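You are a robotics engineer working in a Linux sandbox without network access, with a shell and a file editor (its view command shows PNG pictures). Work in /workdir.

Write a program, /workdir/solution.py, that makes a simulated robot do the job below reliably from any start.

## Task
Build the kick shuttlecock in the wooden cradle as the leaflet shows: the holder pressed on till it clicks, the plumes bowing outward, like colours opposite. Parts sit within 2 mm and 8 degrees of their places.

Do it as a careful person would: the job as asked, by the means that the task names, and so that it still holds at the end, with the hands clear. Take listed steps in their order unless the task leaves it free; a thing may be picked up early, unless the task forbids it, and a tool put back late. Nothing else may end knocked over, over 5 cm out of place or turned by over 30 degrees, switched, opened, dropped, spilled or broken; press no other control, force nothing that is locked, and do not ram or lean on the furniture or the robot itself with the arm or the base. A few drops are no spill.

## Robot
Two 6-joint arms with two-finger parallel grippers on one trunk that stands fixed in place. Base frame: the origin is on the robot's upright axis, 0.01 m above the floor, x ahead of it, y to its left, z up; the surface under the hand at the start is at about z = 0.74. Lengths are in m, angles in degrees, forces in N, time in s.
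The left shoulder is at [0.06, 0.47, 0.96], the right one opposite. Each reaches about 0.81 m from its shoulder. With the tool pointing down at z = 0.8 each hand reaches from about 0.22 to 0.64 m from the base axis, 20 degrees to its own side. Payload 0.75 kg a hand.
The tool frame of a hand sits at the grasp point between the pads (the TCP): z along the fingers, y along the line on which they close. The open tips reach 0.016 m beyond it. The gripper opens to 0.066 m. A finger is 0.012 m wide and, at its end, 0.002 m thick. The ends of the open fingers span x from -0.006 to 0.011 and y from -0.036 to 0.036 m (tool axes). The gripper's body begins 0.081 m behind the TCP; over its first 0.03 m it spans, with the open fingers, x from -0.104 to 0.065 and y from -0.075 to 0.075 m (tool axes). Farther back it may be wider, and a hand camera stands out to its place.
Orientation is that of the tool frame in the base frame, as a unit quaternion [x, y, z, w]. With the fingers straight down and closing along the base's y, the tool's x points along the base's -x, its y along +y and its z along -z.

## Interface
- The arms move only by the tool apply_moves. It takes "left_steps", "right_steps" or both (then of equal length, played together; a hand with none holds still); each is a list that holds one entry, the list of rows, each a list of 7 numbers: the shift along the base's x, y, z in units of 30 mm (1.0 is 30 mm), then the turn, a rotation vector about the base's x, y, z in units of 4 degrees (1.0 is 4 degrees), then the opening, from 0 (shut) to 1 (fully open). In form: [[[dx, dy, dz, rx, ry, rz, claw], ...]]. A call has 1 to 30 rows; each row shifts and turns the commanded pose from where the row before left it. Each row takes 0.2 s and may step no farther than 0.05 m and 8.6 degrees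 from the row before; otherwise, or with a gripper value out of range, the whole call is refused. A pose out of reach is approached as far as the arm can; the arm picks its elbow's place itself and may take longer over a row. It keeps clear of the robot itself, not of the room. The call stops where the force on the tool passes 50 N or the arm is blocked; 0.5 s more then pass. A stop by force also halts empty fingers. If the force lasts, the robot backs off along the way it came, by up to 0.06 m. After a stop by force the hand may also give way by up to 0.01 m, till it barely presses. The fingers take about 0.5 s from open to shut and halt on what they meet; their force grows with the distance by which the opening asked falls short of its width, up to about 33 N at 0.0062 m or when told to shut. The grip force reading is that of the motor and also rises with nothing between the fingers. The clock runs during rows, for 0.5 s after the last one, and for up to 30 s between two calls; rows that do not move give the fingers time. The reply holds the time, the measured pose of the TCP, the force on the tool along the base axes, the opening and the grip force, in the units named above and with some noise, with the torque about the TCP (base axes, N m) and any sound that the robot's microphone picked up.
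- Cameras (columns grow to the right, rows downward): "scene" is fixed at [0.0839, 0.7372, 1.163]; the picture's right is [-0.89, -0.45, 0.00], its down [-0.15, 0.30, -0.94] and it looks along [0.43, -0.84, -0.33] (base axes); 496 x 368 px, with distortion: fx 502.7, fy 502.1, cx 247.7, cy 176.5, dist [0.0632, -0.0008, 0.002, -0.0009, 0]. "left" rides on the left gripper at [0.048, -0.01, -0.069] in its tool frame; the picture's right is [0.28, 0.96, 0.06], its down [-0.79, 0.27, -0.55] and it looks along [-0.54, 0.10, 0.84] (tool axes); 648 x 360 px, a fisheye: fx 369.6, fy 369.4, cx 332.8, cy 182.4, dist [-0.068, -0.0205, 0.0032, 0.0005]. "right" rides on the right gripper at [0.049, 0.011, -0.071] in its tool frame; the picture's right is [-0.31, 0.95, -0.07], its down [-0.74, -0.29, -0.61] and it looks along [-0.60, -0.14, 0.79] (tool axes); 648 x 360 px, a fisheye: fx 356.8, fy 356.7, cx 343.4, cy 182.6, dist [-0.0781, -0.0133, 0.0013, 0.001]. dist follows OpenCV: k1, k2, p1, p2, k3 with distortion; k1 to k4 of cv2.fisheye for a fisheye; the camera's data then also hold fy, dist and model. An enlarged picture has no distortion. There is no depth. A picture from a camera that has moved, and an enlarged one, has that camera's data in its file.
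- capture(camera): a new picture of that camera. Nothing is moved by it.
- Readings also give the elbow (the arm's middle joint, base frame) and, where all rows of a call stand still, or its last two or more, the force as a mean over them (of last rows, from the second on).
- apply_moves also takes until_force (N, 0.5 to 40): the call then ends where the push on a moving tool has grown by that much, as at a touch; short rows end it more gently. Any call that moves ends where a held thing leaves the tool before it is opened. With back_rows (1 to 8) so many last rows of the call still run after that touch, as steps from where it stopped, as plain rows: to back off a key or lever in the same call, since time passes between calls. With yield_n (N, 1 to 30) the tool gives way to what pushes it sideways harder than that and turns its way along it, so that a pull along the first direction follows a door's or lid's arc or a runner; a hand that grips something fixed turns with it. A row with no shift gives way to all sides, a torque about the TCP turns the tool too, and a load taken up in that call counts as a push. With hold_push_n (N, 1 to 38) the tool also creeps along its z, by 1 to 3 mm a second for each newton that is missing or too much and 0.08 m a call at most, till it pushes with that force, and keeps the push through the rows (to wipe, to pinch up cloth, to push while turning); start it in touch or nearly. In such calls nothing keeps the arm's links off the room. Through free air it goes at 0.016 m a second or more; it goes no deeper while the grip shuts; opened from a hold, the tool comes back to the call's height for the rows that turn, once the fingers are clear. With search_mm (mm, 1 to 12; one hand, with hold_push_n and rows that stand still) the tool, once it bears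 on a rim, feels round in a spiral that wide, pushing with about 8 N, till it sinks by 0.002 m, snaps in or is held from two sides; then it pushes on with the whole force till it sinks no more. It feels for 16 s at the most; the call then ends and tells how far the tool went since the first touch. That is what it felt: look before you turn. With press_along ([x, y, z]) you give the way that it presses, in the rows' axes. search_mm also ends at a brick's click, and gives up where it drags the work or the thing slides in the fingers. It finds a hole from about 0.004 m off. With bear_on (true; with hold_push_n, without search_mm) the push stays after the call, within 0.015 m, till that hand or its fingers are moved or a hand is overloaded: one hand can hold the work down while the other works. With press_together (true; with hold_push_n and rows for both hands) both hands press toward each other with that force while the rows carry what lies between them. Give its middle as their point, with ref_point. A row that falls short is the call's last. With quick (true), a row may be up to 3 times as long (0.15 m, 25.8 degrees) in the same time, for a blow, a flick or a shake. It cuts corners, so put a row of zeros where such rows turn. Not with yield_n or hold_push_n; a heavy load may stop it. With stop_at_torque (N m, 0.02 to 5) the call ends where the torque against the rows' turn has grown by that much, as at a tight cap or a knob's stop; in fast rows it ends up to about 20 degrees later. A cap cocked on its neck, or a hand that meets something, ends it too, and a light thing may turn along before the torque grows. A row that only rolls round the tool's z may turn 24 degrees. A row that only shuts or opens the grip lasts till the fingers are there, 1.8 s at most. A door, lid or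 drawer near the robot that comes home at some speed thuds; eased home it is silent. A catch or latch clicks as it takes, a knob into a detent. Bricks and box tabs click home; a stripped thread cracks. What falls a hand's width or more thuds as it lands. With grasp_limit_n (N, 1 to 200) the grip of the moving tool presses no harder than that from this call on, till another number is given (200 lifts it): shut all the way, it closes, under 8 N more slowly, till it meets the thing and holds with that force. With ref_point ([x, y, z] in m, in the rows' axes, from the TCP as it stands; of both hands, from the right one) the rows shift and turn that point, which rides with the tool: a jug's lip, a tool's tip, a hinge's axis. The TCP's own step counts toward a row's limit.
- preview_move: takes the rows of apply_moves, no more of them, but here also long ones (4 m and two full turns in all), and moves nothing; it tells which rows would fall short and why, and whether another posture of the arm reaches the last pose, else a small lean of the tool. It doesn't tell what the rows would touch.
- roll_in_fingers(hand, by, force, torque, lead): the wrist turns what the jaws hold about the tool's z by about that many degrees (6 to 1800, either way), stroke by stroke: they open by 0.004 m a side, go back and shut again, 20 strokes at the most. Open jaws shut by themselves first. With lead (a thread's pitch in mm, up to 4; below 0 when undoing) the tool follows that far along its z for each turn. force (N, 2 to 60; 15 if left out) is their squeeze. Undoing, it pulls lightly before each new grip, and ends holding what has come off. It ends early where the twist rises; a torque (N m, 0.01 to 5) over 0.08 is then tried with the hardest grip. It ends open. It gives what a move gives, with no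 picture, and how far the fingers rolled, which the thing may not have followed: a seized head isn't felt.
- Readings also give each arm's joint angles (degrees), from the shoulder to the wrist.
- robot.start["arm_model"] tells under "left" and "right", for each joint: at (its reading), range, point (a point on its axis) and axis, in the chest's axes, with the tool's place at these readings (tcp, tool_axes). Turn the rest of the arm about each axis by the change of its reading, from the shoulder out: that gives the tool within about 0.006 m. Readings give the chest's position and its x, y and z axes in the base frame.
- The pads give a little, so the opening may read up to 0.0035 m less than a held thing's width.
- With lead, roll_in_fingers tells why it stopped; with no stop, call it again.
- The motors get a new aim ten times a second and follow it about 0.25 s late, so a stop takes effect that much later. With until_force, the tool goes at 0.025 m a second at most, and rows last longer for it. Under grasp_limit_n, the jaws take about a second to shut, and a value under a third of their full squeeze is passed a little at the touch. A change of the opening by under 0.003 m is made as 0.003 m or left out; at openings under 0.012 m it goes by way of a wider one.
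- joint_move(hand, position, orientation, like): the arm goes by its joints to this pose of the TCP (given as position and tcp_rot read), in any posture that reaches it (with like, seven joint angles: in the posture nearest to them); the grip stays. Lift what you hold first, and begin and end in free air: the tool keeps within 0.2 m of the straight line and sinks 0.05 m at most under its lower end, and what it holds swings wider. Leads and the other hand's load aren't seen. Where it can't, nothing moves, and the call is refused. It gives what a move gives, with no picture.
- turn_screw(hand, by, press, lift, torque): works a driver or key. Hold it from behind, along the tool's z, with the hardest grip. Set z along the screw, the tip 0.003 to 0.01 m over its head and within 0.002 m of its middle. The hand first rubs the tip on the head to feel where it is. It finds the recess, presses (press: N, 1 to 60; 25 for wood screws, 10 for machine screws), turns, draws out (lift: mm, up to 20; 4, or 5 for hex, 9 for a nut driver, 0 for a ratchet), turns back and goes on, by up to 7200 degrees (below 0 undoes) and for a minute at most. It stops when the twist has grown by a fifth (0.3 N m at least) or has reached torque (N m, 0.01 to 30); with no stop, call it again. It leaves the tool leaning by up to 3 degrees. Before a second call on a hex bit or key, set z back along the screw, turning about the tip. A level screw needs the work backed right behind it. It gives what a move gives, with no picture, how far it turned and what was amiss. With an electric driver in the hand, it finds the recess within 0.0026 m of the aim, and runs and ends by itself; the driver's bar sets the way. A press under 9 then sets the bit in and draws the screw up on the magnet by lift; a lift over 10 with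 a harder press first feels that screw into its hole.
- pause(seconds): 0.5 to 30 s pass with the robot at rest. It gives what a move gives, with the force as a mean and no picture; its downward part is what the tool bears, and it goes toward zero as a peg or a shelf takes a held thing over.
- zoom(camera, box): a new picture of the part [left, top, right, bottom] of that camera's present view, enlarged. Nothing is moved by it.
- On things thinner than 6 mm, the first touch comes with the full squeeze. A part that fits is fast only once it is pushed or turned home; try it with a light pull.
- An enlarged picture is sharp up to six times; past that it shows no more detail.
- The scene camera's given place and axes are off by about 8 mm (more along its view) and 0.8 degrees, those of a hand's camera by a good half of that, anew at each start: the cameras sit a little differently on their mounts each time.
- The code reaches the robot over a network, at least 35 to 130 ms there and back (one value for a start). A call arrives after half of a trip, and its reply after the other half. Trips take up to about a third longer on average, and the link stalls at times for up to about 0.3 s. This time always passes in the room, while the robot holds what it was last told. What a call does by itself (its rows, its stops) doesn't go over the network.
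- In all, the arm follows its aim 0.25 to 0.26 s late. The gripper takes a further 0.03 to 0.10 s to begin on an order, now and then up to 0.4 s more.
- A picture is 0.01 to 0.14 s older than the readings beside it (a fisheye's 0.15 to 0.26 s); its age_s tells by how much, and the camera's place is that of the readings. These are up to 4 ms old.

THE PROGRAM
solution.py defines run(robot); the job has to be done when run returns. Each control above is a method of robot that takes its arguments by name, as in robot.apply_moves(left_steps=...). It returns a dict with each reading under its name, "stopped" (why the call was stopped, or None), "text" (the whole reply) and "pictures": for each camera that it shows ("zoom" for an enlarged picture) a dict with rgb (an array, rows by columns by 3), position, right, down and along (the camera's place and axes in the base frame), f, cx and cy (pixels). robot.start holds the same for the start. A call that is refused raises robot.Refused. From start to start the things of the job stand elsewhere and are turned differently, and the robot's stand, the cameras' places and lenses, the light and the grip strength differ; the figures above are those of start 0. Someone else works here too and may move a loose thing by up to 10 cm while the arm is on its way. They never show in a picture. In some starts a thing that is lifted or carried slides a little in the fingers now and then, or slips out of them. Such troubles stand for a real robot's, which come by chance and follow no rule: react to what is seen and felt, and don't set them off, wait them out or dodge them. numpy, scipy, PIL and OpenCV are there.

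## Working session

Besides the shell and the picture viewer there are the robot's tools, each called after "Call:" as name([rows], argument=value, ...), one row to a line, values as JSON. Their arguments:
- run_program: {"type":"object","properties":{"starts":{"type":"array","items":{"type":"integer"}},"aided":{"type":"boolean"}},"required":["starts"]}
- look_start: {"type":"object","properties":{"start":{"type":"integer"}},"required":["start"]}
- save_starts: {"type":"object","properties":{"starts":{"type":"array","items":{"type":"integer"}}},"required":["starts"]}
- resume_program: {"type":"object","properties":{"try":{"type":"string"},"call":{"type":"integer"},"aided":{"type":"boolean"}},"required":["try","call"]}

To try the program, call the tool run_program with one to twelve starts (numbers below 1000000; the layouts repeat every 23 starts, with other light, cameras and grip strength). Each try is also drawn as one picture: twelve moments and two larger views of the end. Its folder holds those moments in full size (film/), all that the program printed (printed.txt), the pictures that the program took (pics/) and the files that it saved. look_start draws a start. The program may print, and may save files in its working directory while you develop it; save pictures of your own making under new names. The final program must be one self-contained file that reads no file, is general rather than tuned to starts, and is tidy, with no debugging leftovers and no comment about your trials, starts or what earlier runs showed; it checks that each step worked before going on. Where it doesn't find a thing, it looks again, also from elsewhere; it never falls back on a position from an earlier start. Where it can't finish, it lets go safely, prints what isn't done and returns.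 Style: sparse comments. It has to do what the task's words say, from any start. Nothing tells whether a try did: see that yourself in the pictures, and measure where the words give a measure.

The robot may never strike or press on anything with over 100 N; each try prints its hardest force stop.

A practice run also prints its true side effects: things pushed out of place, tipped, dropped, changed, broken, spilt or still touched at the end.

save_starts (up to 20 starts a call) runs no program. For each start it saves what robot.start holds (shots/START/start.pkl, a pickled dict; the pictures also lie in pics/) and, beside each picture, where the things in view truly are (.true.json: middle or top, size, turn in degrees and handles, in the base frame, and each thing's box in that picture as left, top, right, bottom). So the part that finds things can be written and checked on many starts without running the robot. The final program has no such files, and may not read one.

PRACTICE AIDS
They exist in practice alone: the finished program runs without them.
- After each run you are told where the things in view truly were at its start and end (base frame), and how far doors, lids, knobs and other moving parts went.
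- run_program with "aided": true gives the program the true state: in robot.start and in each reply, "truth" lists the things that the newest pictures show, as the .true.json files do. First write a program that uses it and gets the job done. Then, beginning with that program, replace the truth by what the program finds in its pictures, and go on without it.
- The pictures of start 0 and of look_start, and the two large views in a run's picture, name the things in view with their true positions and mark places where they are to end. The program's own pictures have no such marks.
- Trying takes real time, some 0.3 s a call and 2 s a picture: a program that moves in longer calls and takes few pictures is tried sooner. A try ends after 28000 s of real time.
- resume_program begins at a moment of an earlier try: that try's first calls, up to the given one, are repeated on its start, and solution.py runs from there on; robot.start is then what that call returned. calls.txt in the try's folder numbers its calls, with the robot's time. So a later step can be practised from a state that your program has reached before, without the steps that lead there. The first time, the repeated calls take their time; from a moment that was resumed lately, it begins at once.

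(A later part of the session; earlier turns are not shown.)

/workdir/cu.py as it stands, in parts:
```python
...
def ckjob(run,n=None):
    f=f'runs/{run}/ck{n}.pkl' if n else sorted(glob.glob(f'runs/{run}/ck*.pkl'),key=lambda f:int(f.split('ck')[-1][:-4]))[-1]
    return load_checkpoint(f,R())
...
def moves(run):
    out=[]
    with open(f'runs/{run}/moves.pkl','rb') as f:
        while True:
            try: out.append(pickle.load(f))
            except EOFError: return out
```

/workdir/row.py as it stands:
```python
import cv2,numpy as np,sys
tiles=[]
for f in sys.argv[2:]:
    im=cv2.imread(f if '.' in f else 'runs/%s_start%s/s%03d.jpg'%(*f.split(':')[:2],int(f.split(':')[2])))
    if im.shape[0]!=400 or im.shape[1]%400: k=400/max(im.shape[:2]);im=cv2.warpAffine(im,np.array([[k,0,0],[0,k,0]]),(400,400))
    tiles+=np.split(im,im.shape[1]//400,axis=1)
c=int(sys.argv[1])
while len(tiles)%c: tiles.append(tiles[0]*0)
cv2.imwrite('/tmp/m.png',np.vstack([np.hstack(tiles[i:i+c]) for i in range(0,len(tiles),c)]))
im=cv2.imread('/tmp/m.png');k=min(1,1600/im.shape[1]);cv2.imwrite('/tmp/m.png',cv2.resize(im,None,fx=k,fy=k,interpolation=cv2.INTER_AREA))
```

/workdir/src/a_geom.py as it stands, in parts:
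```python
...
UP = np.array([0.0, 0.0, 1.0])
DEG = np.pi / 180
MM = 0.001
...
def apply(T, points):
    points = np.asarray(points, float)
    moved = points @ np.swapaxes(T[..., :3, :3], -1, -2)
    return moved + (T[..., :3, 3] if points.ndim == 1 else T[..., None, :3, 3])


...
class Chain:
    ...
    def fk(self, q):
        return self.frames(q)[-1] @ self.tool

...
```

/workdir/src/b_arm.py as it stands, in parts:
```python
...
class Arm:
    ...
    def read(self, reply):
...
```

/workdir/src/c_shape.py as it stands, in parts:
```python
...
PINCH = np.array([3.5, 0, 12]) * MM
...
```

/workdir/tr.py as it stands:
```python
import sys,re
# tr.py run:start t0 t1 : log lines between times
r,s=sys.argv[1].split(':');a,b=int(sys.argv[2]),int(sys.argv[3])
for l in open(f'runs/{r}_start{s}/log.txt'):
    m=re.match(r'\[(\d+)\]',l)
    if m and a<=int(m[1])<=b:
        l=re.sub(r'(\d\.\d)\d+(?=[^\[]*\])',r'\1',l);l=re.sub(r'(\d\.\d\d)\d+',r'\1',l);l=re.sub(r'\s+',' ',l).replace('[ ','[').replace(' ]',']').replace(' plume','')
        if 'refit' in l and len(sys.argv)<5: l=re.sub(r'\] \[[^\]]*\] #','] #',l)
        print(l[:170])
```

Call:
run_program(starts=[20,21,22,34,26,33,36,27,41,40])

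```text
start 20: the program ran to its end; ended at 1722 s after 902 calls; force stops 0; side effects: none; picture: runs/041_start20/film.png
truly, at the start (base frame, m): rubber foot middle [0.398, -0.155, 0.772], turned -47.0 degrees; steel washer middle [0.432, -0.074, 0.778], turned 73.0 degrees; red disc middle [0.364, -0.066, 0.778], turned -104.0 degrees; yellow disc middle [0.5, -0.083, 0.778], turned -91.0 degrees; pink plume middle [0.462, -0.341, 0.764], turned 68.0 degrees; green plume middle [0.56, -0.193, 0.775], turned 58.0 degrees; pink plume middle [0.509, -0.144, 0.769], turned -54.0 degrees; green plume middle [0.649, -0.281, 0.764], turned -49.0 degrees; feather holder middle [0.519, -0.012, 0.772], turned 176.0 degrees; peg board middle [0.437, -0.075, 0.771], turned -97.0 degrees; feather block middle [0.49, -0.293, 0.77], turned -101.0 degrees; folded red t-shirt middle [0.527, -0.59, 0.791], turned -100.0 degrees; tension disc middle [0.667, 0.055, 0.779], turned 128.0 degrees; folded red t-shirt middle [0.531, -0.586, 0.77], turned -102.0 degrees; tension disc middle [0.704, 0.008, 0.779], turned 128.0 degrees; brass pillar middle [0.719, 0.095, 0.783], turned 128.0 degrees
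truly, at the end (base frame, m): rubber foot middle [0.503, -0.178, 0.784], turned -60.0 degrees; steel washer middle [0.502, -0.178, 0.782], turned 45.0 degrees; red disc middle [0.503, -0.178, 0.784], turned 160.0 degrees; yellow disc middle [0.503, -0.178, 0.787], turned -73.0 degrees; pink plume middle [0.507, -0.149, 0.858], turned 78.0 degrees; green plume middle [0.532, -0.181, 0.858], turned -12.0 degrees; pink plume middle [0.493, -0.207, 0.858], turned -101.0 degrees; green plume middle [0.474, -0.169, 0.858], turned 168.0 degrees; feather holder middle [0.503, -0.178, 0.8], turned 78.0 degrees; folded red t-shirt middle [0.527, -0.59, 0.791], turned -100.0 degrees; folded red t-shirt middle [0.531, -0.586, 0.77], turned -102.0 degrees; feather block middle [0.49, -0.293, 0.77], turned -101.0 degrees
Trouble: the red disc is not in its place
The shuttlecock is built.

start 21: the program ran to its end; ended at 1487 s after 715 calls; force stops 0; side effects: none; picture: runs/041_start21/film.png
truly, at the start (base frame, m): rubber foot middle [0.428, 0.012, 0.771], turned 42.0 degrees; steel washer middle [0.473, -0.09, 0.777], turned 84.0 degrees; red disc middle [0.402, -0.098, 0.777], turned -71.0 degrees; yellow disc middle [0.543, -0.081, 0.777], turned -92.0 degrees; pink plume middle [0.571, -0.29, 0.763], turned -68.0 degrees; green plume middle [0.641, -0.309, 0.763], turned 66.0 degrees; pink plume middle [0.41, -0.182, 0.763], turned -62.0 degrees; green plume middle [0.665, -0.187, 0.763], turned 37.0 degrees; feather holder middle [0.251, -0.309, 0.771], turned -41.0 degrees; peg board middle [0.479, -0.088, 0.77], turned -83.0 degrees; tension disc middle [0.56, 0.033, 0.779], turned 66.0 degrees; feather block middle [0.412,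 -0.345, 0.769], turned 82.0 degrees; tension disc middle [0.588, 0.094, 0.779], turned 66.0 degrees; folded red t-shirt middle [0.501, -0.625, 0.789], turned -99.0 degrees; tension buffer middle [0.628, 0.002, 0.773], turned 66.0 degrees; folded red t-shirt middle [0.505, -0.621, 0.768], turned -101.0 degrees
truly, at the end (base frame, m): rubber foot middle [0.471, -0.213, 0.783], turned -47.0 degrees; steel washer middle [0.47, -0.213, 0.781], turned 100.0 degrees; red disc middle [0.471, -0.213, 0.783], turned -130.0 degrees; yellow disc middle [0.471, -0.213, 0.786], turned -160.0 degrees; pink plume middle [0.469, -0.244, 0.86], turned -100.0 degrees; green plume middle [0.5, -0.222, 0.86], turned -10.0 degrees; pink plume middle [0.474, -0.182, 0.86], turned 80.0 degrees; green plume middle [0.441, -0.207, 0.86], turned 170.0 degrees; feather holder middle [0.471, -0.213, 0.8], turned -10.0 degrees; feather block middle [0.412, -0.345, 0.769], turned 82.0 degrees; folded red t-shirt middle [0.501, -0.625, 0.789], turned -99.0 degrees; folded red t-shirt middle [0.505, -0.621, 0.768], turned -101.0 degrees; spool seat middle [0.613, 0.532, 0.763], turned 124.0 degrees; thread spool middle [0.681, 0.528, 0.788], turned 130.0 degrees
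Trouble: the rubber foot is not where it was expected
The shuttlecock is built.

start 22: the program ran to its end; ended at 1482 s after 833 calls; force stops 0; side effects: none; picture: runs/041_start22/film.png
truly, at the start (base frame, m): 
truly, at the end (base frame, m): rubber foot middle [0.437, -0.155, 0.78], turned -71.0 degrees; steel washer middle [0.437, -0.155, 0.778], turned 19.0 degrees; red disc middle [0.436, -0.155, 0.78], turned 154.0 degrees; yellow disc middle [0.436, -0.155, 0.783], turned -99.0 degrees; pink plume middle [0.446, -0.125, 0.858], turned 80.0 degrees; green plume middle [0.467, -0.165, 0.858], turned -9.0 degrees; pink plume middle [0.432, -0.186, 0.858], turned -100.0 degrees; green plume middle [0.407, -0.147, 0.858], turned 170.0 degrees; feather holder middle [0.437, -0.155, 0.798], turned 80.0 degrees; folded red t-shirt middle [0.443, -0.568, 0.786], turned -102.0 degrees; folded red t-shirt middle [0.447, -0.565, 0.765], turned -105.0 degrees; feather block middle [0.419, -0.271, 0.766], turned 77.0 degrees; spool seat middle [0.617, 0.566, 0.76], turned 78.0 degrees
Trouble: the feather holder is not where it was expected
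The shuttlecock is built.

start 34: the program ran to its end; ended at 1452 s after 731 calls; force stops 0; side effects: none; picture: runs/041_start34/film.png
truly, at the start (base frame, m): rubber foot middle [0.654, 0.178, 0.765], turned 92.0 degrees; steel washer middle [0.486, 0.216, 0.771], turned -78.0 degrees; red disc middle [0.413, 0.225, 0.771], turned 79.0 degrees; yellow disc middle [0.559, 0.207, 0.771], turned -94.0 degrees; pink plume middle [0.317, 0.054, 0.756], turned -43.0 degrees; green plume middle [0.502, -0.026, 0.791], turned -63.0 degrees; pink plume middle [0.369, 0.082, 0.756], turned 138.0 degrees; green plume middle [0.611, 0.098, 0.756], turned 111.0 degrees; feather holder middle [0.303, 0.16, 0.764], turned -175.0 degrees; peg board middle [0.492, 0.216, 0.763], turned -97.0 degrees; tension disc middle [0.561, 0.381, 0.772], turned 133.0 degrees; tension disc middle [0.608, 0.332, 0.772], turned 133.0 degrees; brass pillar middle [0.615, 0.432, 0.775], turned 133.0 degrees; feather block middle [0.543, -0.035, 0.782], turned -75.0 degrees; parts board middle [0.642, 0.411, 0.764], turned -47.0 degrees; tension buffer middle [0.661, 0.383, 0.765], turned 133.0 degrees
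truly, at the end (base frame, m): rubber foot middle [0.512, 0.113, 0.777], turned 107.0 degrees; steel washer middle [0.512, 0.113, 0.775], turned -93.0 degrees; red disc middle [0.512, 0.113, 0.777], turned 126.0 degrees; yellow disc middle [0.512, 0.113, 0.78], turned -78.0 degrees; pink plume middle [0.506, 0.142, 0.857], turned 103.0 degrees; green plume middle [0.545, 0.119, 0.856], turned 13.0 degrees; pink plume middle [0.518, 0.08, 0.856], turned -78.0 degrees; green plume middle [0.484, 0.103, 0.857], turned -168.0 degrees; feather holder middle [0.512, 0.112, 0.795], turned 102.0 degrees; tension disc middle [0.561, 0.381, 0.772], turned 133.0 degrees; brass pillar middle [0.615, 0.432, 0.775], turned 133.0 degrees; tension disc middle [0.608, 0.332, 0.772], turned 133.0 degrees; parts board middle [0.642, 0.411, 0.764], turned -47.0 degrees; brass thumb nut middle [0.673, 0.485, 0.768], turned 133.0 degrees
Trouble: the rubber foot is not where it was expected
The shuttlecock is built.

start 26: the program ran to its end; ended at 1994 s after 831 calls; force stops 1, the hardest at 50 N; side effects: none; picture: runs/041_start26/film.png
truly, at the start (base frame, m): rubber foot middle [0.605, 0.055, 0.771], turned 151.0 degrees; steel washer middle [0.525, 0.198, 0.777], turned 40.0 degrees; red disc middle [0.584, 0.154, 0.778], turned -127.0 degrees; yellow disc middle [0.467, 0.243, 0.778], turned 36.0 degrees; pink plume middle [0.41, -0.059, 0.763], turned 67.0 degrees; green plume middle [0.655, -0.04, 0.763], turned -11.0 degrees; pink plume middle [0.307, 0.043, 0.763], turned 81.0 degrees; green plume middle [0.531, 0.03, 0.771], turned 43.0 degrees; feather holder middle [0.314, -0.025, 0.771], turned -96.0 degrees; feather block middle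 [0.477, -0.024, 0.769], turned -103.0 degrees; peg board middle [0.531, 0.195, 0.77], turned -127.0 degrees; folded red t-shirt middle [0.502, -0.322, 0.789], turned -102.0 degrees; folded red t-shirt middle [0.505, -0.319, 0.768], turned -105.0 degrees; tension disc middle [0.597, 0.294, 0.777], turned 60.0 degrees; tension buffer middle [0.655, 0.26, 0.772], turned 60.0 degrees; tension disc middle [0.627, 0.347, 0.777], turned 60.0 degrees
truly, at the end (base frame, m): rubber foot middle [0.493, 0.091, 0.784], turned 79.0 degrees; steel washer middle [0.491, 0.093, 0.794], turned 41.0 degrees; red disc middle [0.584, 0.154, 0.778], turned -127.0 degrees; yellow disc middle [0.467, 0.242, 0.778], turned 36.0 degrees; pink plume middle [0.41, -0.059, 0.763], turned 67.0 degrees; green plume middle [0.696, -0.028, 0.763], turned 18.0 degrees; pink plume middle [0.307, 0.043, 0.763], turned 81.0 degrees; green plume middle [0.346, 0.183, 0.763], turned 119.0 degrees; feather holder middle [0.314, -0.025, 0.771], turned -96.0 degrees; folded red t-shirt middle [0.502, -0.322, 0.789], turned -102.0 degrees; folded red t-shirt middle [0.505, -0.319, 0.768], turned -105.0 degrees; tension disc middle [0.627, 0.347, 0.777], turned 60.0 degrees; tension disc middle [0.597, 0.294, 0.777], turned 60.0 degrees
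Trouble: the green plume is not where it was expected
Trouble: the steel washer is not where it was expected
Trouble: the green plume is not where it was expected
Trouble: the left arm was stopped: stopped in row 1 (left hand): the force on the tool passed its limit at 50 N (the readings are from after the stop); the commanded pose is now the measured one
Trouble: the steel washer is not where it was expected
Trouble: the steel washer is not to be seen
Trouble: the steel washer is not where it was expected
Trouble: the steel washer is not to be seen
Trouble: the steel washer is not where it was expected
Trouble: no hand can take the steel washer to its place
Trouble: the steel washer is not to be seen
Not done: steel washer, red disc, yellow disc, feather holder, pink plume, pink plume, green plume, green plume

start 33: the program ran to its end; ended at 1570 s after 800 calls; force stops 0; side effects: none; picture: runs/041_start33/film.png
truly, at the start (base frame, m): rubber foot middle [0.322, 0.13, 0.766], turned -163.0 degrees; steel washer middle [0.515, 0.136, 0.772], turned -93.0 degrees; red disc middle [0.443, 0.122, 0.772], turned 104.0 degrees; yellow disc middle [0.587, 0.149, 0.772], turned 108.0 degrees; pink plume middle [0.309, 0.005, 0.757], turned -163.0 degrees; green plume middle [0.576, -0.025, 0.756], turned 90.0 degrees; pink plume middle [0.512, -0.175, 0.756], turned -105.0 degrees; green plume middle [0.532, -0.004, 0.757], turned 75.0 degrees; feather holder middle [0.404, -0.044, 0.766], turned -122.0 degrees; tension disc middle [0.501, 0.229, 0.773], turned 99.0 degrees; feather block middle [0.546, -0.109, 0.764], turned -81.0 degrees; tension disc middle [0.49, 0.295, 0.773], turned 99.0 degrees; peg board middle [0.521,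 0.136, 0.765], turned -79.0 degrees; tension buffer middle [0.573, 0.241, 0.767], turned 99.0 degrees; brass pillar middle [0.562, 0.307, 0.776], turned 99.0 degrees; parts board middle [0.572, 0.275, 0.766], turned -81.0 degrees
truly, at the end (base frame, m): rubber foot middle [0.478, 0.003, 0.778], turned 123.0 degrees; steel washer middle [0.478, 0.003, 0.776], turned -80.0 degrees; red disc middle [0.478, 0.002, 0.778], turned 149.0 degrees; yellow disc middle [0.479, 0.002, 0.781], turned 94.0 degrees; pink plume middle [0.474, 0.034, 0.857], turned 104.0 degrees; green plume middle [0.509, 0.01, 0.857], turned 14.0 degrees; pink plume middle [0.487, -0.028, 0.857], turned -76.0 degrees; green plume middle [0.447, -0.001, 0.857], turned -166.0 degrees; feather holder middle [0.478, 0.003, 0.796], turned -166.0 degrees; tension disc middle [0.49, 0.295, 0.773], turned 99.0 degrees; brass pillar middle [0.562, 0.307, 0.776], turned 99.0 degrees; tension disc middle [0.501, 0.229, 0.773], turned 99.0 degrees; folded red t-shirt middle [0.667, -0.364, 0.783], turned -76.0 degrees; parts board middle [0.572, 0.275, 0.766], turned -81.0 degrees
The shuttlecock is built.

start 36: the program ran to its end; ended at 1844 s after 1033 calls; force stops 0; side effects: none; picture: runs/041_start36/film.png
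truly, at the start (base frame, m): rubber foot middle [0.648, 0.093, 0.761], turned 148.0 degrees; steel washer middle [0.493, 0.182, 0.767], turned -63.0 degrees; red disc middle [0.424, 0.171, 0.767], turned -73.0 degrees; yellow disc middle [0.562, 0.193, 0.767], turned -95.0 degrees; pink plume middle [0.323, -0.094, 0.753], turned 165.0 degrees; green plume middle [0.492, -0.117, 0.753], turned 60.0 degrees; pink plume middle [0.394, 0.048, 0.763], turned -82.0 degrees; green plume middle [0.55, 0.038, 0.761], turned 39.0 degrees; feather holder middle [0.289, 0.122, 0.761], turned 97.0 degrees; feather block middle [0.488, -0.076, 0.759], turned -89.0 degrees; peg board middle [0.499, 0.183, 0.76], turned -81.0 degrees; tension disc middle [0.531, 0.291, 0.769], turned 99.0 degrees; tension disc middle [0.521, 0.356, 0.769], turned 99.0 degrees; tension buffer middle [0.602, 0.302, 0.762], turned 99.0 degrees; brass pillar middle [0.592, 0.367, 0.772], turned 99.0 degrees; folded red t-shirt middle [0.584, -0.359, 0.779], turned -88.0 degrees
truly, at the end (base frame, m): rubber foot middle [0.476, 0.039, 0.772], turned 71.0 degrees; steel washer middle [0.476, 0.039, 0.77], turned 72.0 degrees; red disc middle [0.476, 0.039, 0.773], turned 177.0 degrees; yellow disc middle [0.476, 0.04, 0.775], turned -37.0 degrees; pink plume middle [0.473, 0.009, 0.847], turned -89.0 degrees; green plume middle [0.447, 0.039, 0.848], turned -179.0 degrees; pink plume middle [0.48, 0.069, 0.848], turned 91.0 degrees; green plume middle [0.507, 0.043, 0.847], turned 1.0 degrees; feather holder middle [0.476, 0.039, 0.789], turned -89.0 degrees; tension disc middle [0.521, 0.356, 0.769], turned 99.0 degrees; folded red t-shirt middle [0.584, -0.359, 0.779], turned -88.0 degrees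; brass pillar middle [0.592, 0.367, 0.772], turned 99.0 degrees; tension disc middle [0.531, 0.291, 0.769], turned 99.0 degrees; folded red t-shirt middle [0.587, -0.355, 0.758], turned -90.0 degrees; parts board middle [0.602, 0.335, 0.761], turned -81.0 degrees; tension buffer middle [0.602, 0.302, 0.762], turned 99.0 degrees
Trouble: the rubber foot is not in its place
Trouble: the steel washer does not go in
Trouble: the steel washer has turned in the fingers
The shuttlecock is built.

start 27: the program ran to its end; ended at 1177 s after 669 calls; force stops 0; side effects: none; picture: runs/041_start27/film.png
truly, at the start (base frame, m): rubber foot middle [0.452, 0.09, 0.767], turned 102.0 degrees; steel washer middle [0.515, -0.004, 0.773], turned 50.0 degrees; red disc middle [0.586, -0.026, 0.774], turned -86.0 degrees; yellow disc middle [0.444, 0.015, 0.774], turned 61.0 degrees; pink plume middle [0.324, -0.008, 0.758], turned -44.0 degrees; green plume middle [0.345, 0.175, 0.758], turned -16.0 degrees; pink plume middle [0.496, -0.02, 0.763], turned 16.0 degrees; green plume middle [0.587, -0.042, 0.763], turned 32.0 degrees; feather holder middle [0.374, 0.054, 0.767], turned 7.0 degrees; feather block middle [0.409, -0.21, 0.784], turned -117.0 degrees; folded red t-shirt middle [0.411, -0.474, 0.784], turned -103.0 degrees; peg board middle [0.521, -0.007, 0.766], turned -106.0 degrees; folded red t-shirt middle [0.415, -0.471, 0.764], turned -105.0 degrees; tension disc middle [0.486, 0.195, 0.773], turned 41.0 degrees; tension buffer middle [0.53, 0.143, 0.767], turned 41.0 degrees; tension disc middle [0.533, 0.236, 0.773], turned 41.0 degrees
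truly, at the end (base frame, m): rubber foot middle [0.408, -0.062, 0.779], turned 42.0 degrees; red disc middle [0.408, -0.061, 0.78], turned -26.0 degrees; yellow disc middle [0.408, -0.062, 0.783], turned 47.0 degrees; pink plume middle [0.413, -0.03, 0.86], turned 75.0 degrees; green plume middle [0.438, -0.074, 0.86], turned -15.0 degrees; pink plume middle [0.4, -0.093, 0.86], turned -105.0 degrees; green plume middle [0.378, -0.05, 0.86], turned 165.0 degrees; feather holder middle [0.408, -0.062, 0.797], turned 75.0 degrees; folded red t-shirt middle [0.411, -0.474, 0.784], turned -103.0 degrees; folded red t-shirt middle [0.415, -0.471, 0.764], turned -105.0 degrees; feather block middle [0.409, -0.21, 0.784], turned -117.0 degrees; tension disc middle [0.533, 0.236, 0.773], turned 41.0 degrees
The shuttlecock is built.

start 41: the program ran to its end; ended at 1299 s after 652 calls; force stops 0; side effects: none; picture: runs/041_start41/film.png
truly, at the start (base frame, m): rubber foot middle [0.35, 0.349, 0.755], turned -147.0 degrees; steel washer middle [0.43, 0.289, 0.76], turned 102.0 degrees; red disc middle [0.365, 0.282, 0.76], turned -61.0 degrees; yellow disc middle [0.497, 0.297, 0.76], turned 87.0 degrees; pink plume middle [0.508, 0.162, 0.745], turned 157.0 degrees; green plume middle [0.641, 0.125, 0.747], turned 143.0 degrees; pink plume middle [0.381, -0.043, 0.747], turned 77.0 degrees; green plume middle [0.393, 0.084, 0.747], turned 77.0 degrees; feather holder middle [0.259, 0.066, 0.754], turned 86.0 degrees; feather block middle [0.47, 0.03, 0.753], turned -83.0 degrees; peg board middle [0.436, 0.29, 0.754], turned -84.0 degrees; tension disc middle [0.472, 0.398, 0.764], turned 96.0 degrees; tension disc middle [0.466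, 0.466, 0.764], turned 96.0 degrees; tension buffer middle [0.547, 0.405, 0.757], turned 96.0 degrees; brass pillar middle [0.54, 0.474, 0.766], turned 96.0 degrees; parts board middle [0.549, 0.44, 0.756], turned -84.0 degrees
truly, at the end (base frame, m): rubber foot middle [0.445, 0.142, 0.766], turned 124.0 degrees; steel washer middle [0.445, 0.142, 0.764], turned 66.0 degrees; red disc middle [0.445, 0.142, 0.766], turned -68.0 degrees; yellow disc middle [0.445, 0.142, 0.769], turned 33.0 degrees; pink plume middle [0.444, 0.113, 0.838], turned -84.0 degrees; green plume middle [0.474, 0.148, 0.838], turned 6.0 degrees; pink plume middle [0.446, 0.171, 0.838], turned 96.0 degrees; green plume middle [0.416, 0.135, 0.838], turned -174.0 degrees; feather holder middle [0.445, 0.142, 0.782], turned 96.0 degrees; tension disc middle [0.466, 0.466, 0.764], turned 96.0 degrees; tension disc middle [0.472, 0.398, 0.764], turned 96.0 degrees; brass pillar middle [0.54, 0.474, 0.766], turned 96.0 degrees; tension buffer middle [0.547, 0.405, 0.757], turned 96.0 degrees; parts board middle [0.549, 0.44, 0.756], turned -84.0 degrees; thread guide middle [0.628, 0.413, 0.783], turned 96.0 degrees; peg board middle [0.437, 0.29, 0.754], turned -83.0 degrees
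Trouble: the left arm was stopped: out of reach
The shuttlecock is built.

start 40: the program ran to its end; ended at 1439 s after 740 calls; force stops 0; side effects: none; picture: runs/041_start40/film.png
truly, at the start (base frame, m): rubber foot middle [0.47, 0.095, 0.773], turned -154.0 degrees; steel washer middle [0.445, -0.044, 0.779], turned 97.0 degrees; red disc middle [0.519, -0.051, 0.78], turned 79.0 degrees; yellow disc middle [0.371, -0.037, 0.78], turned 98.0 degrees; pink plume middle [0.332, -0.221, 0.777], turned 37.0 degrees; green plume middle [0.612, -0.098, 0.765], turned 171.0 degrees; pink plume middle [0.436, -0.165, 0.766], turned 12.0 degrees; green plume middle [0.633, -0.288, 0.765], turned 158.0 degrees; feather holder middle [0.417, -0.098, 0.773], turned 35.0 degrees; peg board middle [0.452, -0.044, 0.772], turned -95.0 degrees; tension disc middle [0.562, 0.055, 0.779], turned 71.0 degrees; tension disc middle [0.582, 0.112, 0.779], turned 71.0 degrees; feather block middle [0.434, -0.278, 0.771], turned -90.0 degrees; tension buffer middle [0.624, 0.034, 0.773], turned 71.0 degrees; brass pillar middle [0.644, 0.09, 0.783], turned 71.0 degrees; parts board middle [0.639, 0.06, 0.772], turned -109.0 degrees
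truly, at the end (base frame, m): rubber foot middle [0.492, -0.153, 0.786], turned 115.0 degrees; steel washer middle [0.492, -0.153, 0.784], turned 83.0 degrees; red disc middle [0.491, -0.153, 0.786], turned 107.0 degrees; yellow disc middle [0.491, -0.153, 0.789], turned 116.0 degrees; pink plume middle [0.486, -0.185, 0.867], turned -101.0 degrees; green plume middle [0.461, -0.144, 0.867], turned 169.0 degrees; pink plume middle [0.495, -0.121, 0.867], turned 79.0 degrees; green plume middle [0.524, -0.158, 0.867], turned -11.0 degrees; feather holder middle [0.492, -0.153, 0.804], turned -11.0 degrees; folded red t-shirt middle [0.515, -0.564, 0.791], turned -100.0 degrees; folded red t-shirt middle [0.518, -0.561, 0.77], turned -103.0 degrees; feather block middle [0.434, -0.278, 0.771], turned -90.0 degrees
Trouble: the rubber foot is not in its place
The shuttlecock is built.
```

```bash
cd /workdir; cp -r src old/src_041; python tr.py 041:26 0 5000 | grep -vE 'path|direct' | cut -c1-140 | head -120
```

```text
[95] left [-0.1 -0.5 0.0 -1.2 0.5 1.3 0.7 -0.4 0.2 0.0 0.3 0.0 4.1 -2.5 -5.9 -0.4 0.3 -0.0] [207. 220. 194.] 
[95] right [0.7 0.0 0.1 -0.5 -2.9 -1.0 -0.7 0.4 -0.2 -0.1 -0.3 0.0 8.9 1.1 -4.8 -0.1 0.0 -0.0] [212. 216. 189.] 
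[95] calib 463 0.70 [0.4 0.4 0.3 0.4 0.3 0.6] 
[125] cradle [0.6 0.2 0.2 0.1 0.1 0.1 0.1 0.1 0.1 0.0 0.0 0.0 0.0 0.0 0.0] 
[134] rubber foot [0.8] 
[152] feather holder [0.8] 
[165] red disc [0.8 0.2] 
[177] yellow disc [0.8] 
[202] pink [0.7 0.7] 
[233] green [0.8 0.7] 
[246] steel washer [0.8 0.8 0.8 0.1 0.1] 
[298] CHECKPOINT 50 survey 1 of 24 views 
[379] hemmed green 16.35 16.35 
[386] pick green left 12.85 0.02 [0. 0. 11.2] [0.6 -0.4 -0.6] [38.8 69.3 39.7 -7.1 24.8 -21.0] 
[406] close green 0.71 150 [-0.7 0.7 0.0 -0.2 1.3 0.4] #1 
[410] close green 0.79 61 [-0.8 0.7 -0.2 -0.4 1.2 0.4] #2 
[415] close green 0.79 54 [-0.7 0.8 -0.3 -0.6 1.3 0.4] #3 
[419] close green 0.79 67 [-1.0 0.7 -0.2 -0.5 1.3 0.6] #4 
[425] TROUBLE the green is not where it was expected build>set_aside>lift>check_hold 
[503] rubber foot [0.8] 
[503] feather holder [0.7] 
[503] red disc [0.8] 
[504] yellow disc [0.8] 
[504] pink [0.7 0.7] 
[509] green [0.8 0.7] 
[509] steel washer [0.8] 
[517] CHECKPOINT 126 survey 2 of 22 views 
[559] hemmed green 5.42 5.42 
[561] pick green left 1.92 0.01 [1.8 0. 44.7] [0.5 -0.1 -0.8] [50.8 51.6 67.7 -30.4 38.5 28.1] 
[580] close green 0.80 170 [-0.8 0.3 0.2 -0.5 -0.2 0.1] #5 
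[585] close green 0.74 149 [-0.7 0.1 0.7 -0.7 -0.0 0.2] #6 
[587] close green 0.73 143 [-0.9 0.6 -0.0 -0.7 -0.4 0.2] #7 
[592] close green 0.74 140 [-0.9 0.6 0.2 -0.6 -0.1 0.2] #8 
[600] refit green 0.80 80 0 [] #9 
[600] hold 1.9 [-0.3 0.3 -1.1 -0.4 1.6 0.9] pinch [1.9 0.6 44.8] 
[600] put down green 0.26 [0.4 0.4 -0.7 0.3 0.1 0.7] 0.01 0.09 
[690] rubber foot [0.8] 
[690] feather holder [0.8] 
[690] red disc [0.8] 
[691] yellow disc [0.8] 
[700] pink [0.7 0.2 0.2 0.1 0.1 0.1 0.1 0.1 0.0 0.0] 
[707] green [0.8 0.7 0.1 0.1] 
[708] steel washer [0.8] 
[720] CHECKPOINT 208 survey 3 of 24 views 
[721] pick rubber foot left 1.02 0.01 [0. 0. 18.8] [0.6 -0.1 -0.7] [42.4 59.6 53.7 -32.1 34.9 50.3] 
[739] close rubber foot 0.84 152 [0.3 0.4 0.4 -0.0 -0.8 -0.] #10 
[742] close rubber foot 0.85 180 [0.5 0.5 0.3 0.0 -0.0 0.] #11 
[746] close rubber foot 0.81 168 [0.6 0.3 0.5 0.0 0.0 0.] #12 
[748] close rubber foot 0.78 160 [0.7 0.5 0.4 0.0 0.1 0.] #13 
[752] refit rubber foot 0.86 115 0 [] #14 
[752] hold 6.2 [-0.7 0.7 0.9 0.0 -1.4 -0.0] pinch [-1.2 -0.8 19.3] 
[753] CHECKPOINT 228 held rubber foot 
[770] refit rubber foot 0.86 257 0 [0.6] #15 
[770] off [-0.0 2.9 26.3 0.8 1.3 0.0] [0.7 -0.3 2.1] [1.1 -0.0 21.2] 
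[770] insert rubber foot left 0.15 [29.6 40.9 81.7 49.2 44.8 -90.3] [60.9 51.7 60.1 -38.7 42.1 18.2] 
[774] refit rubber foot 0.86 254 0 [0.6] #16 
[774] off [1.0 1.0 10.9 0.2 -0.0 0.0] [0.9 -0.6 2.4] [1.0 -0.4 21.0] 
[781] refit rubber foot 0.87 391 0 [0.6] #17 
[781] off [0.8 1.0 10.9 0.1 -0.6 0.0] [0.9 -0.6 2.4] [1.0 -0.0 21.0] 
[784] refit rubber foot 0.87 392 0 [0.6] #18 
[784] off [-0.5 -0.2 4.2 -0.2 -0.4 0.0] [1.8 -0.9 2.1] [0.9 0.0 21.0] 
[792] refit rubber foot 0.87 392 0 [0.6] #19 
[792] off [0.7 -0.3 4.9 -0.0 0.6 -0.2] [-3.5 3.1 -0.2] [1.0 -0.3 21.1] 
[799] refit rubber foot 0.87 390 0 [0.6] #20 
[799] off [-0.1 0.0 5.1 0.0 0.5 -0.3] [-1.8 1.9 -0.9] [1.0 -0.0 21.1] 
[803] refit rubber foot 0.82 252 0 [0.6] #21 
[803] off [-0.1 0.1 2.7 -0.0 -0.3 -0.] 
[807] pressed 22 [4.1 -3.2 13.] [495.9 100.9 803.4] 
[812] refit rubber foot 0.81 200 0 [0.6] #22 
[812] off [-0.8 0.4 0.4 -0.7 -0.3 -0.] 
[816] refit rubber foot 0.83 225 0 [0.6] #23 
[816] off [-0.7 0.3 0.4 -0.7 -0.2 -0.] 
[816] CHECKPOINT 272 done rubber foot 
[818] pick steel washer left 0.48 0.03 [0. 0. 1.0] [0.1 -0.0 -0.9] [30.1 42.5 78.4 0.6 48.5 1.3] 
[825] close steel washer 0.77 164 [0.4 0.0 -0.3 0.3 1.0 -0.] #24 
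[828] close steel washer 0.75 164 [0.4 0.1 -0.0 0.4 1.6 -0.] #25 
[830] close steel washer 0.76 164 [0.4 0.1 0.1 0.5 2.0 -0.] #26 
[832] close steel washer 0.76 164 [0.4 0.1 0.1 0.5 2.2 -0.] #27 
[839] refit steel washer 0.77 141 0 [] #28 
[839] hold 27.6 [0.5 0.3 -0.2 0.0 -0.2 -0.0] pinch [0.7 -0.5 1.1] 
[839] CHECKPOINT 288 held steel washer 
[855] refit steel washer 0.76 245 0 [0.6 0.7] #29 
[855] off [-3.0 -0.9 39.2 -0.6 -1.9 -0.1] [-8. 4.9 0.] [1.4 -0.1 1.1] 
[855] insert steel washer left 0.19 [40.8 45.2 64.0 2.0 59.9 -3.5] [32.5 48.4 79.8 96.2 49.4 103.4] 
[862] refit steel washer 0.76 245 0 [0.6 0.7] #30 
[862] off [0.8 0.3 25.3 0.4 -0.1 0.2] [6.2 -4.1 -1.3] [1.4 -0.1 1.0] 
[880] refit steel washer 0.75 333 0 [0.6 0.8] #31 
[880] off [0.9 0.3 25.4 0.3 -0.0 0.2] [6.2 -4.1 -1.3] [1.4 -0.1 1.2] 
[885] refit steel washer 0.77 326 0 [0.6 0.8] #32 
[885] off [0.2 0.2 17.6 0.0 -0.8 0.2] [-5.7 5.1 0.3] [1.2 -0.2 1.2] 
[891] refit steel washer 0.24 248 1 [0.6 0.4] #33 
[891] TROUBLE the steel washer is not where it was expected build>mount>release>height>measure 
[974] stack #34 
[974] rubber foot 0.50 195.66 [-0.8 0.3 0.4 -0.3 -0.2 0.0] 
[974] feather holder [0.8] 
[974] red disc [0.8] 
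[974] yellow disc [0.8] 
[980] pink [0.7 0.7 0.1 0.1] 
[981] green [0.8 0.8] 
[1029] steel washer [0.5 0.4 0.4 0.4 0.3 0.3 0.3 0.3 0.3 0.3 0.3 0.2 0.2 0.2 0.2 0.2 0.2 0.2 0.2 0.2 0.2 0.2 0.1 0.1 0.1 0.1] 
[1037] CHECKPOINT 366 survey 4 of 24 views 
[1043] hemmed green 15.88 15.88 
[1044] pick green left 12.38 0.01 [0. -0. 11.2] [0.5 -0.4 -0.6] [37.3 68.4 42.7 6.2 20.4 -47.1] 
[1065] close green 0.72 133 [-0.6 0.8 0.4 -0.2 0.7 0.6] #35 
[1069] close green 0.78 65 [-1.5 0.5 -0.1 -0.5 0.3 1.2] #36 
[1073] close green 0.78 63 [-0.5 0.9 0.0 -0.5 0.4 0.6] #37 
[1077] close green 0.80 68 [-0.7 0.8 0.1 -0.5 0.4 0.7] #38 
[1084] TROUBLE the green is not where it was expected build>set_aside>lift>check_hold 
[1154] stack #39 
[1154] rubber foot 0.52 135.12 [-0.7 0.3 0.4 -0.3 -0.2 0.0] 
[1155] feather holder [0.8] 
[1155] red disc [0.8] 
[1155] yellow disc [0.8] 
[1156] pink [0.7 0.7] 
[1160] green [0.8 0.8] 
[1203] steel washer [0.6 0.5 0.4 0.4 0.3 0.3 0.3 0.3 0.3 0.3 0.3 0.3 0.3 0.2 0.2 0.2 0.2 0.2 0.1 0.1 0.1 0.0] 
[1210] CHECKPOINT 441 survey 5 of 22 views 
[1216] hemmed green 18.33 18.33 
[1217] pick green left 14.83 0.02 [-0. 0. 11.2] [0.5 -0.5 -0.6] [36.2 68.6 43.4 15.7 17.5 -25.8] 
[1235] close green 0.72 180 [-0.5 0.4 -0.7 -0.2 1.9 0.2] #40 
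```

```bash
cd /workdir; python tr.py 041:26 1236 5000 | grep -E 'washer|TROUBLE|pick|foot' | cut -c1-130 | head -50; python row.py 4 041:26:32 041:26:33 041:26:34
```

```text
[1248] TROUBLE the left arm was stopped: stopped in row 1 (left hand): the force on the tool passed its limit at 50 N (the reading
[1323] rubber foot 0.50 145.14 [-0.7 0.3 0.4 -0.3 -0.2 0.0] 
[1396] steel washer [0.5 0.5 0.4 0.4 0.4 0.3 0.3 0.3 0.3 0.3 0.3 0.3 0.3 0.3 0.2 0.2 0.2 0.2 0.2 0.2 0.2 0.2 0.1 0.1 0.1 0.1 0.1 0
[1429] pick steel washer left 0.78 0.03 [0. -0. 1.0] [0.8 0.1 -0.5] [28.8 58.1 57.7 -63.4 32.6 25.0] 
[1447] close steel washer 0.07 160 [-0.1 -0. -0.9 0.0 0. 0.0] #45 
[1447] TROUBLE the steel washer is not where it was expected build>mount>take>close_on 
[1517] rubber foot 0.54 204.92 [-0.7 0.3 0.4 -0.4 -0.3 0.0] 
[1560] steel washer [0.5 0.5 0.4 0.3 0.3 0.3 0.3 0.3 0.3 0.3 0.3 0.3 0.3 0.3 0.3 0.2 0.2 0.2 0.2 0.2 0.2 0.2 0.2 0.1 0.1 0.1 0.1 0
[1569] TROUBLE the steel washer is not to be seen build>mount 
[1648] rubber foot 0.51 205.16 [-0.8 0.3 0.4 -0.4 -0.3 0.0] 
[1694] steel washer [0.5 0.4 0.4 0.3 0.3 0.3 0.3 0.3 0.3 0.3 0.3 0.2 0.2 0.2 0.2 0.2 0.2 0.2 0.1 0.1 0.1 0.1 0.1] 
[1702] pick steel washer left 12.32 0.03 [0. 0. 1.0] [0.6 0.1 -0.7] [5.5 62.0 50.4 -16.9 29.0 10.1] 
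[1719] close steel washer 0.29 152 [-0.6 0.3 -0.9 -0.7 0.3 0.9] #48 
[1719] TROUBLE the steel washer is not where it was expected build>mount>take>close_on 
[1792] rubber foot 0.55 212.71 [-0.8 0.3 0.3 -0.5 -0.4 0.0] 
[1863] steel washer [0.5 0.4 0.4 0.4 0.3 0.3 0.3 0.3 0.3 0.3 0.3 0.3 0.3 0.3 0.3 0.3 0.3 0.2 0.2 0.2 0.2 0.2 0.1 0.1 0.1 0.0 0.0] 
[1871] TROUBLE the steel washer is not to be seen build>mount 
[1955] rubber foot 0.56 172.21 [-0.8 0.3 0.3 -0.5 -0.4 0.0] 
[2001] steel washer [0.5 0.5 0.5 0.4 0.4 0.3 0.3 0.3 0.3 0.3 0.3 0.3 0.3 0.2 0.2 0.2 0.2 0.2 0.2 0.2 0.2 0.2 0.2 0.1 0.1 0.1 0.1 0
[2014] pick steel washer left 13.09 0.03 [0. 0. 1.0] [0.6 0.4 -0.6] [12.4 63.8 52. -59.6 38.2 54.5] 
[2030] close steel washer 0.28 107 [0.2 -0.4 0.2 0. -0.9 -0.2] #51 
[2030] TROUBLE the steel washer is not where it was expected build>mount>take>close_on 
[2095] rubber foot 0.61 155.02 [-0.8 0.3 0.3 -0.5 -0.5 0.0] 
[2140] steel washer [0.6 0.6 0.4 0.4 0.3 0.3 0.3 0.3 0.3 0.3 0.3 0.3 0.3 0.3 0.2 0.2 0.2 0.2 0.2 0.2 0.2 0.2 0.1 0.1 0.1 0.1 0.1 0
[2150] TROUBLE no hand can take the steel washer to its place build>mount>take 
[2231] rubber foot 0.58 165.30 [-0.8 0.3 0.3 -0.5 -0.5 0.0] 
[2273] steel washer [0.5 0.5 0.4 0.4 0.4 0.3 0.3 0.3 0.3 0.3 0.3 0.3 0.3 0.3 0.3 0.3 0.2 0.2 0.2 0.2 0.2 0.2 0.2 0.2 0.2 0.2 0.2 0
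[2282] TROUBLE the steel washer is not to be seen build>mount 
```

View /tmp/m.png

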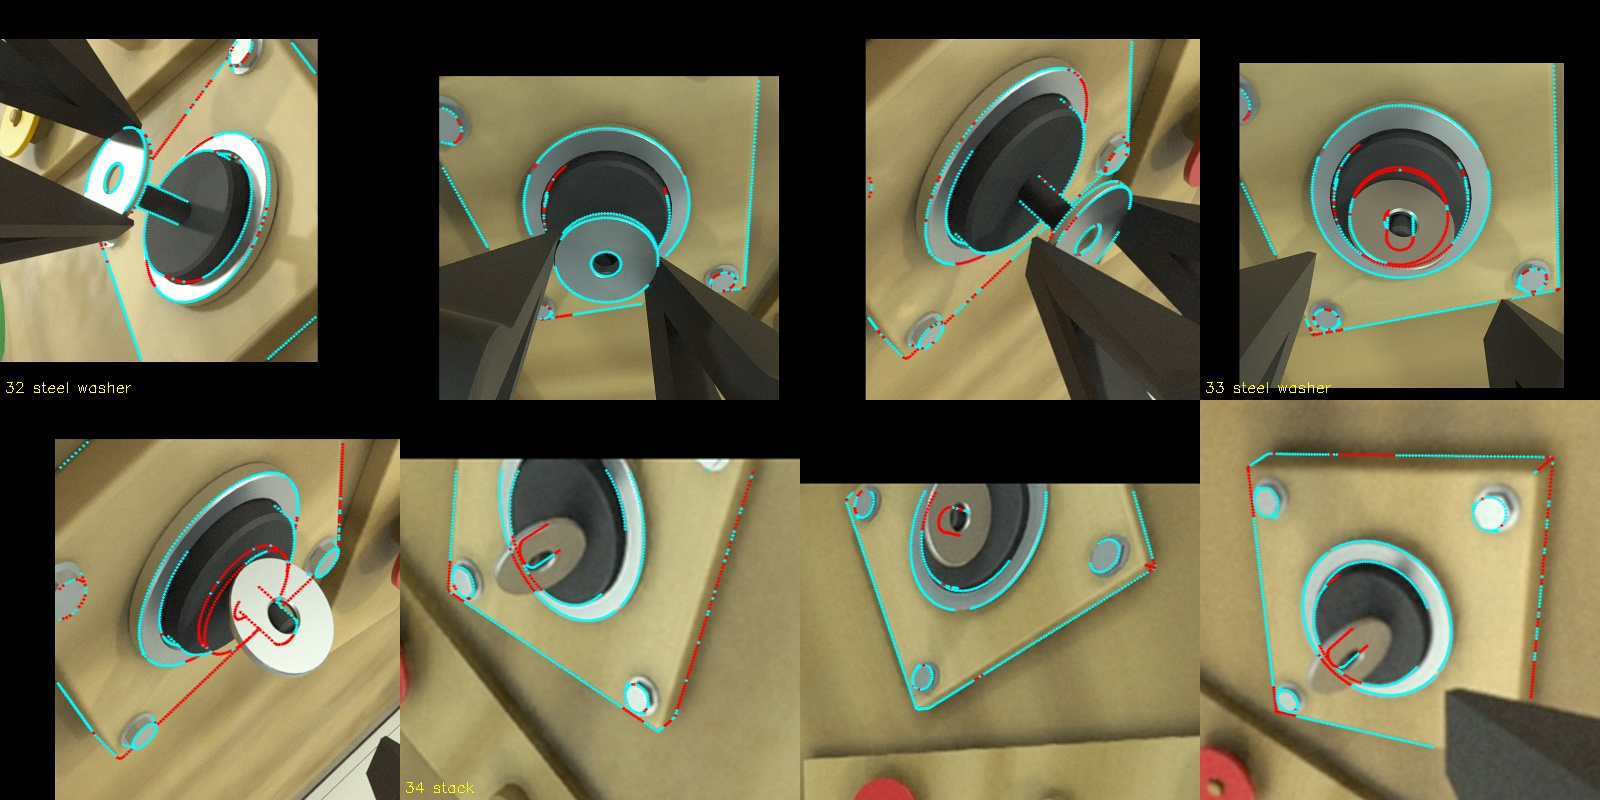

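```bash
cd /workdir; python row.py 4 041:26:1 041:26:2 041:26:3 041:26:4 041:26:35 041:26:38 041:26:40 041:26:43; cat > t61.py <<'E'
exec(open('cu.py').read())
r='%s_start%s'%tuple(sys.argv[1].split(':'));job=ckjob(r)
for m in moves(r):
    if any(int(a)<=m['n']<=int(b) for a,b in zip(sys.argv[2::2],sys.argv[3::2])):
        T=job.arms[m['side']].chain.fk(m['q']); print(m['n'],m['side'][0],m['kind'],m['rows'],((apply(T,PINCH)-job.table*UP)/MM).round(1),m['wrench'][:3],(m['q']/DEG).round(1))
E
python t61.py 041:26 52 72; grep -n "PINCH" src/c_shape.py src/a_geom.py; sed -n '/^def hand_shape/,/^$/p' src/c_shape.py
```

```text
52 l grip 3 [393.8 474.6 347.2] [ 5.9 -0.9  3.5] [  0.2 -10.   90.3  -0.3  89.6   0.5]
53 l swing 25 [628.8  27.8  49.2] [-8.1  5.7  2. ] [ 39.3  59.4  51.1  -8.1  23.4 -20.2]
55 l glide 11 [636.7  31.4  17. ] [-8.5  7.6  2.7] [ 38.5  64.4  47.1  -7.   23.1 -20.4]
56 l creep 2 [635.4  30.4  17.4] [-3.5  3.5 -0.4] [ 38.8  64.4  46.8  -8.3  23.8 -18.7]
57 l creep 2 [635.1  30.5  17.1] [ 1.6 -0.3 -1.8] [ 38.9  64.4  46.8  -8.4  23.9 -18.6]
58 l creep 2 [634.6  29.   17.6] [ 3.9 -4.7 -1.9] [ 38.9  64.4  46.8  -7.6  23.7 -19.1]
60 l glide 5 [642.4  25.4  11.3] [-6.8  4.8  1.7] [ 38.6  67.7  41.6  -5.9  25.3 -20.9]
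61 l creep 2 [642.4  25.6  11.3] [-0.4  1.7  1.4] [ 38.7  67.7  41.5  -6.9  25.4 -20. ]
62 l creep 2 [642.5  25.6  11.3] [ 3.9 -1.   0.5] [ 38.7  67.7  41.6  -7.   25.4 -19.8]
63 l creep 2 [642.4  25.6  11.3] [ 4.6 -2.8 -0.3] [ 38.7  67.7  41.6  -7.2  25.4 -19.6]
64 l creep 2 [642.1  25.7  11.2] [-2.7  1.3  0.2] [ 38.6  67.7  41.5  -6.4  25.6 -20.3]
66 l creep 2 [643.9  22.9  11.3] [-5.9  6.1  2.7] [ 38.8  68.7  39.4  -7.1  26.5 -19.7]
67 l creep 2 [643.4  22.   11.2] [-10.7   9.2   4.1] [ 38.9  68.8  39.3  -7.   26.5 -19.8]
68 l creep 2 [643.2  21.7  11.1] [-4.   2.8  1.9] [ 38.8  68.8  39.3  -6.   26.5 -20.6]
69 l creep 2 [643.2  21.7  11.2] [ 4.9 -4.6 -1. ] [ 38.9  68.8  39.3  -6.7  26.6 -20.2]
70 l creep 2 [643.1  21.9  11.1] [-3.8  3.3  2.2] [ 38.8  68.8  39.2  -5.7  26.7 -21.1]
72 l creep 2 [643.1  22.3  11.2] [-2.5  2.5  0.1] [ 38.8  68.8  39.1  -6.1  26.9 -20.8]
src/c_shape.py:109:PINCH = np.array([3.5, 0, 12]) * MM
def hand_shape(gap, stroke=0):
    """A hand in its tool frame; with a stroke, all the room that its fingers take as they shut by so much."""
    levels = [(15.2, (-1.5, 8.6), (-0.15, 1.35)), (-27.5, (-17.6, 17), (4.35, 21.5)),
              (-42, (-24, 29), (5.8, 25)), (-52, (-27, 27), (6.8, 26)), (-79, (-19, 19), (7, 26))]
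    levels = [box(xs, np.array([gap - stroke, gap]) / MM / 2 + ys, [z]) for z, xs, ys in levels]
    fingers = [np.r_[a, b] * [1, side, 1] for side in (1, -1) for a, b in zip(levels, levels[1:])]
    body = [box((-25, 25), (-76, 76), (-101, -77)), box((-42, 32), (-32, 32), (-200, -101)),
            box((20, 65), (-26, 26), (-93, -74)),
            np.r_[box([-42], (-22, 22), (-134, -86)), box([-104], (-22, 22), (-136, -96)), box([-118], (-22, 22), [-123])]]
    return Shape([('black', corners) for corners in fingers + body], spacing=6)
```

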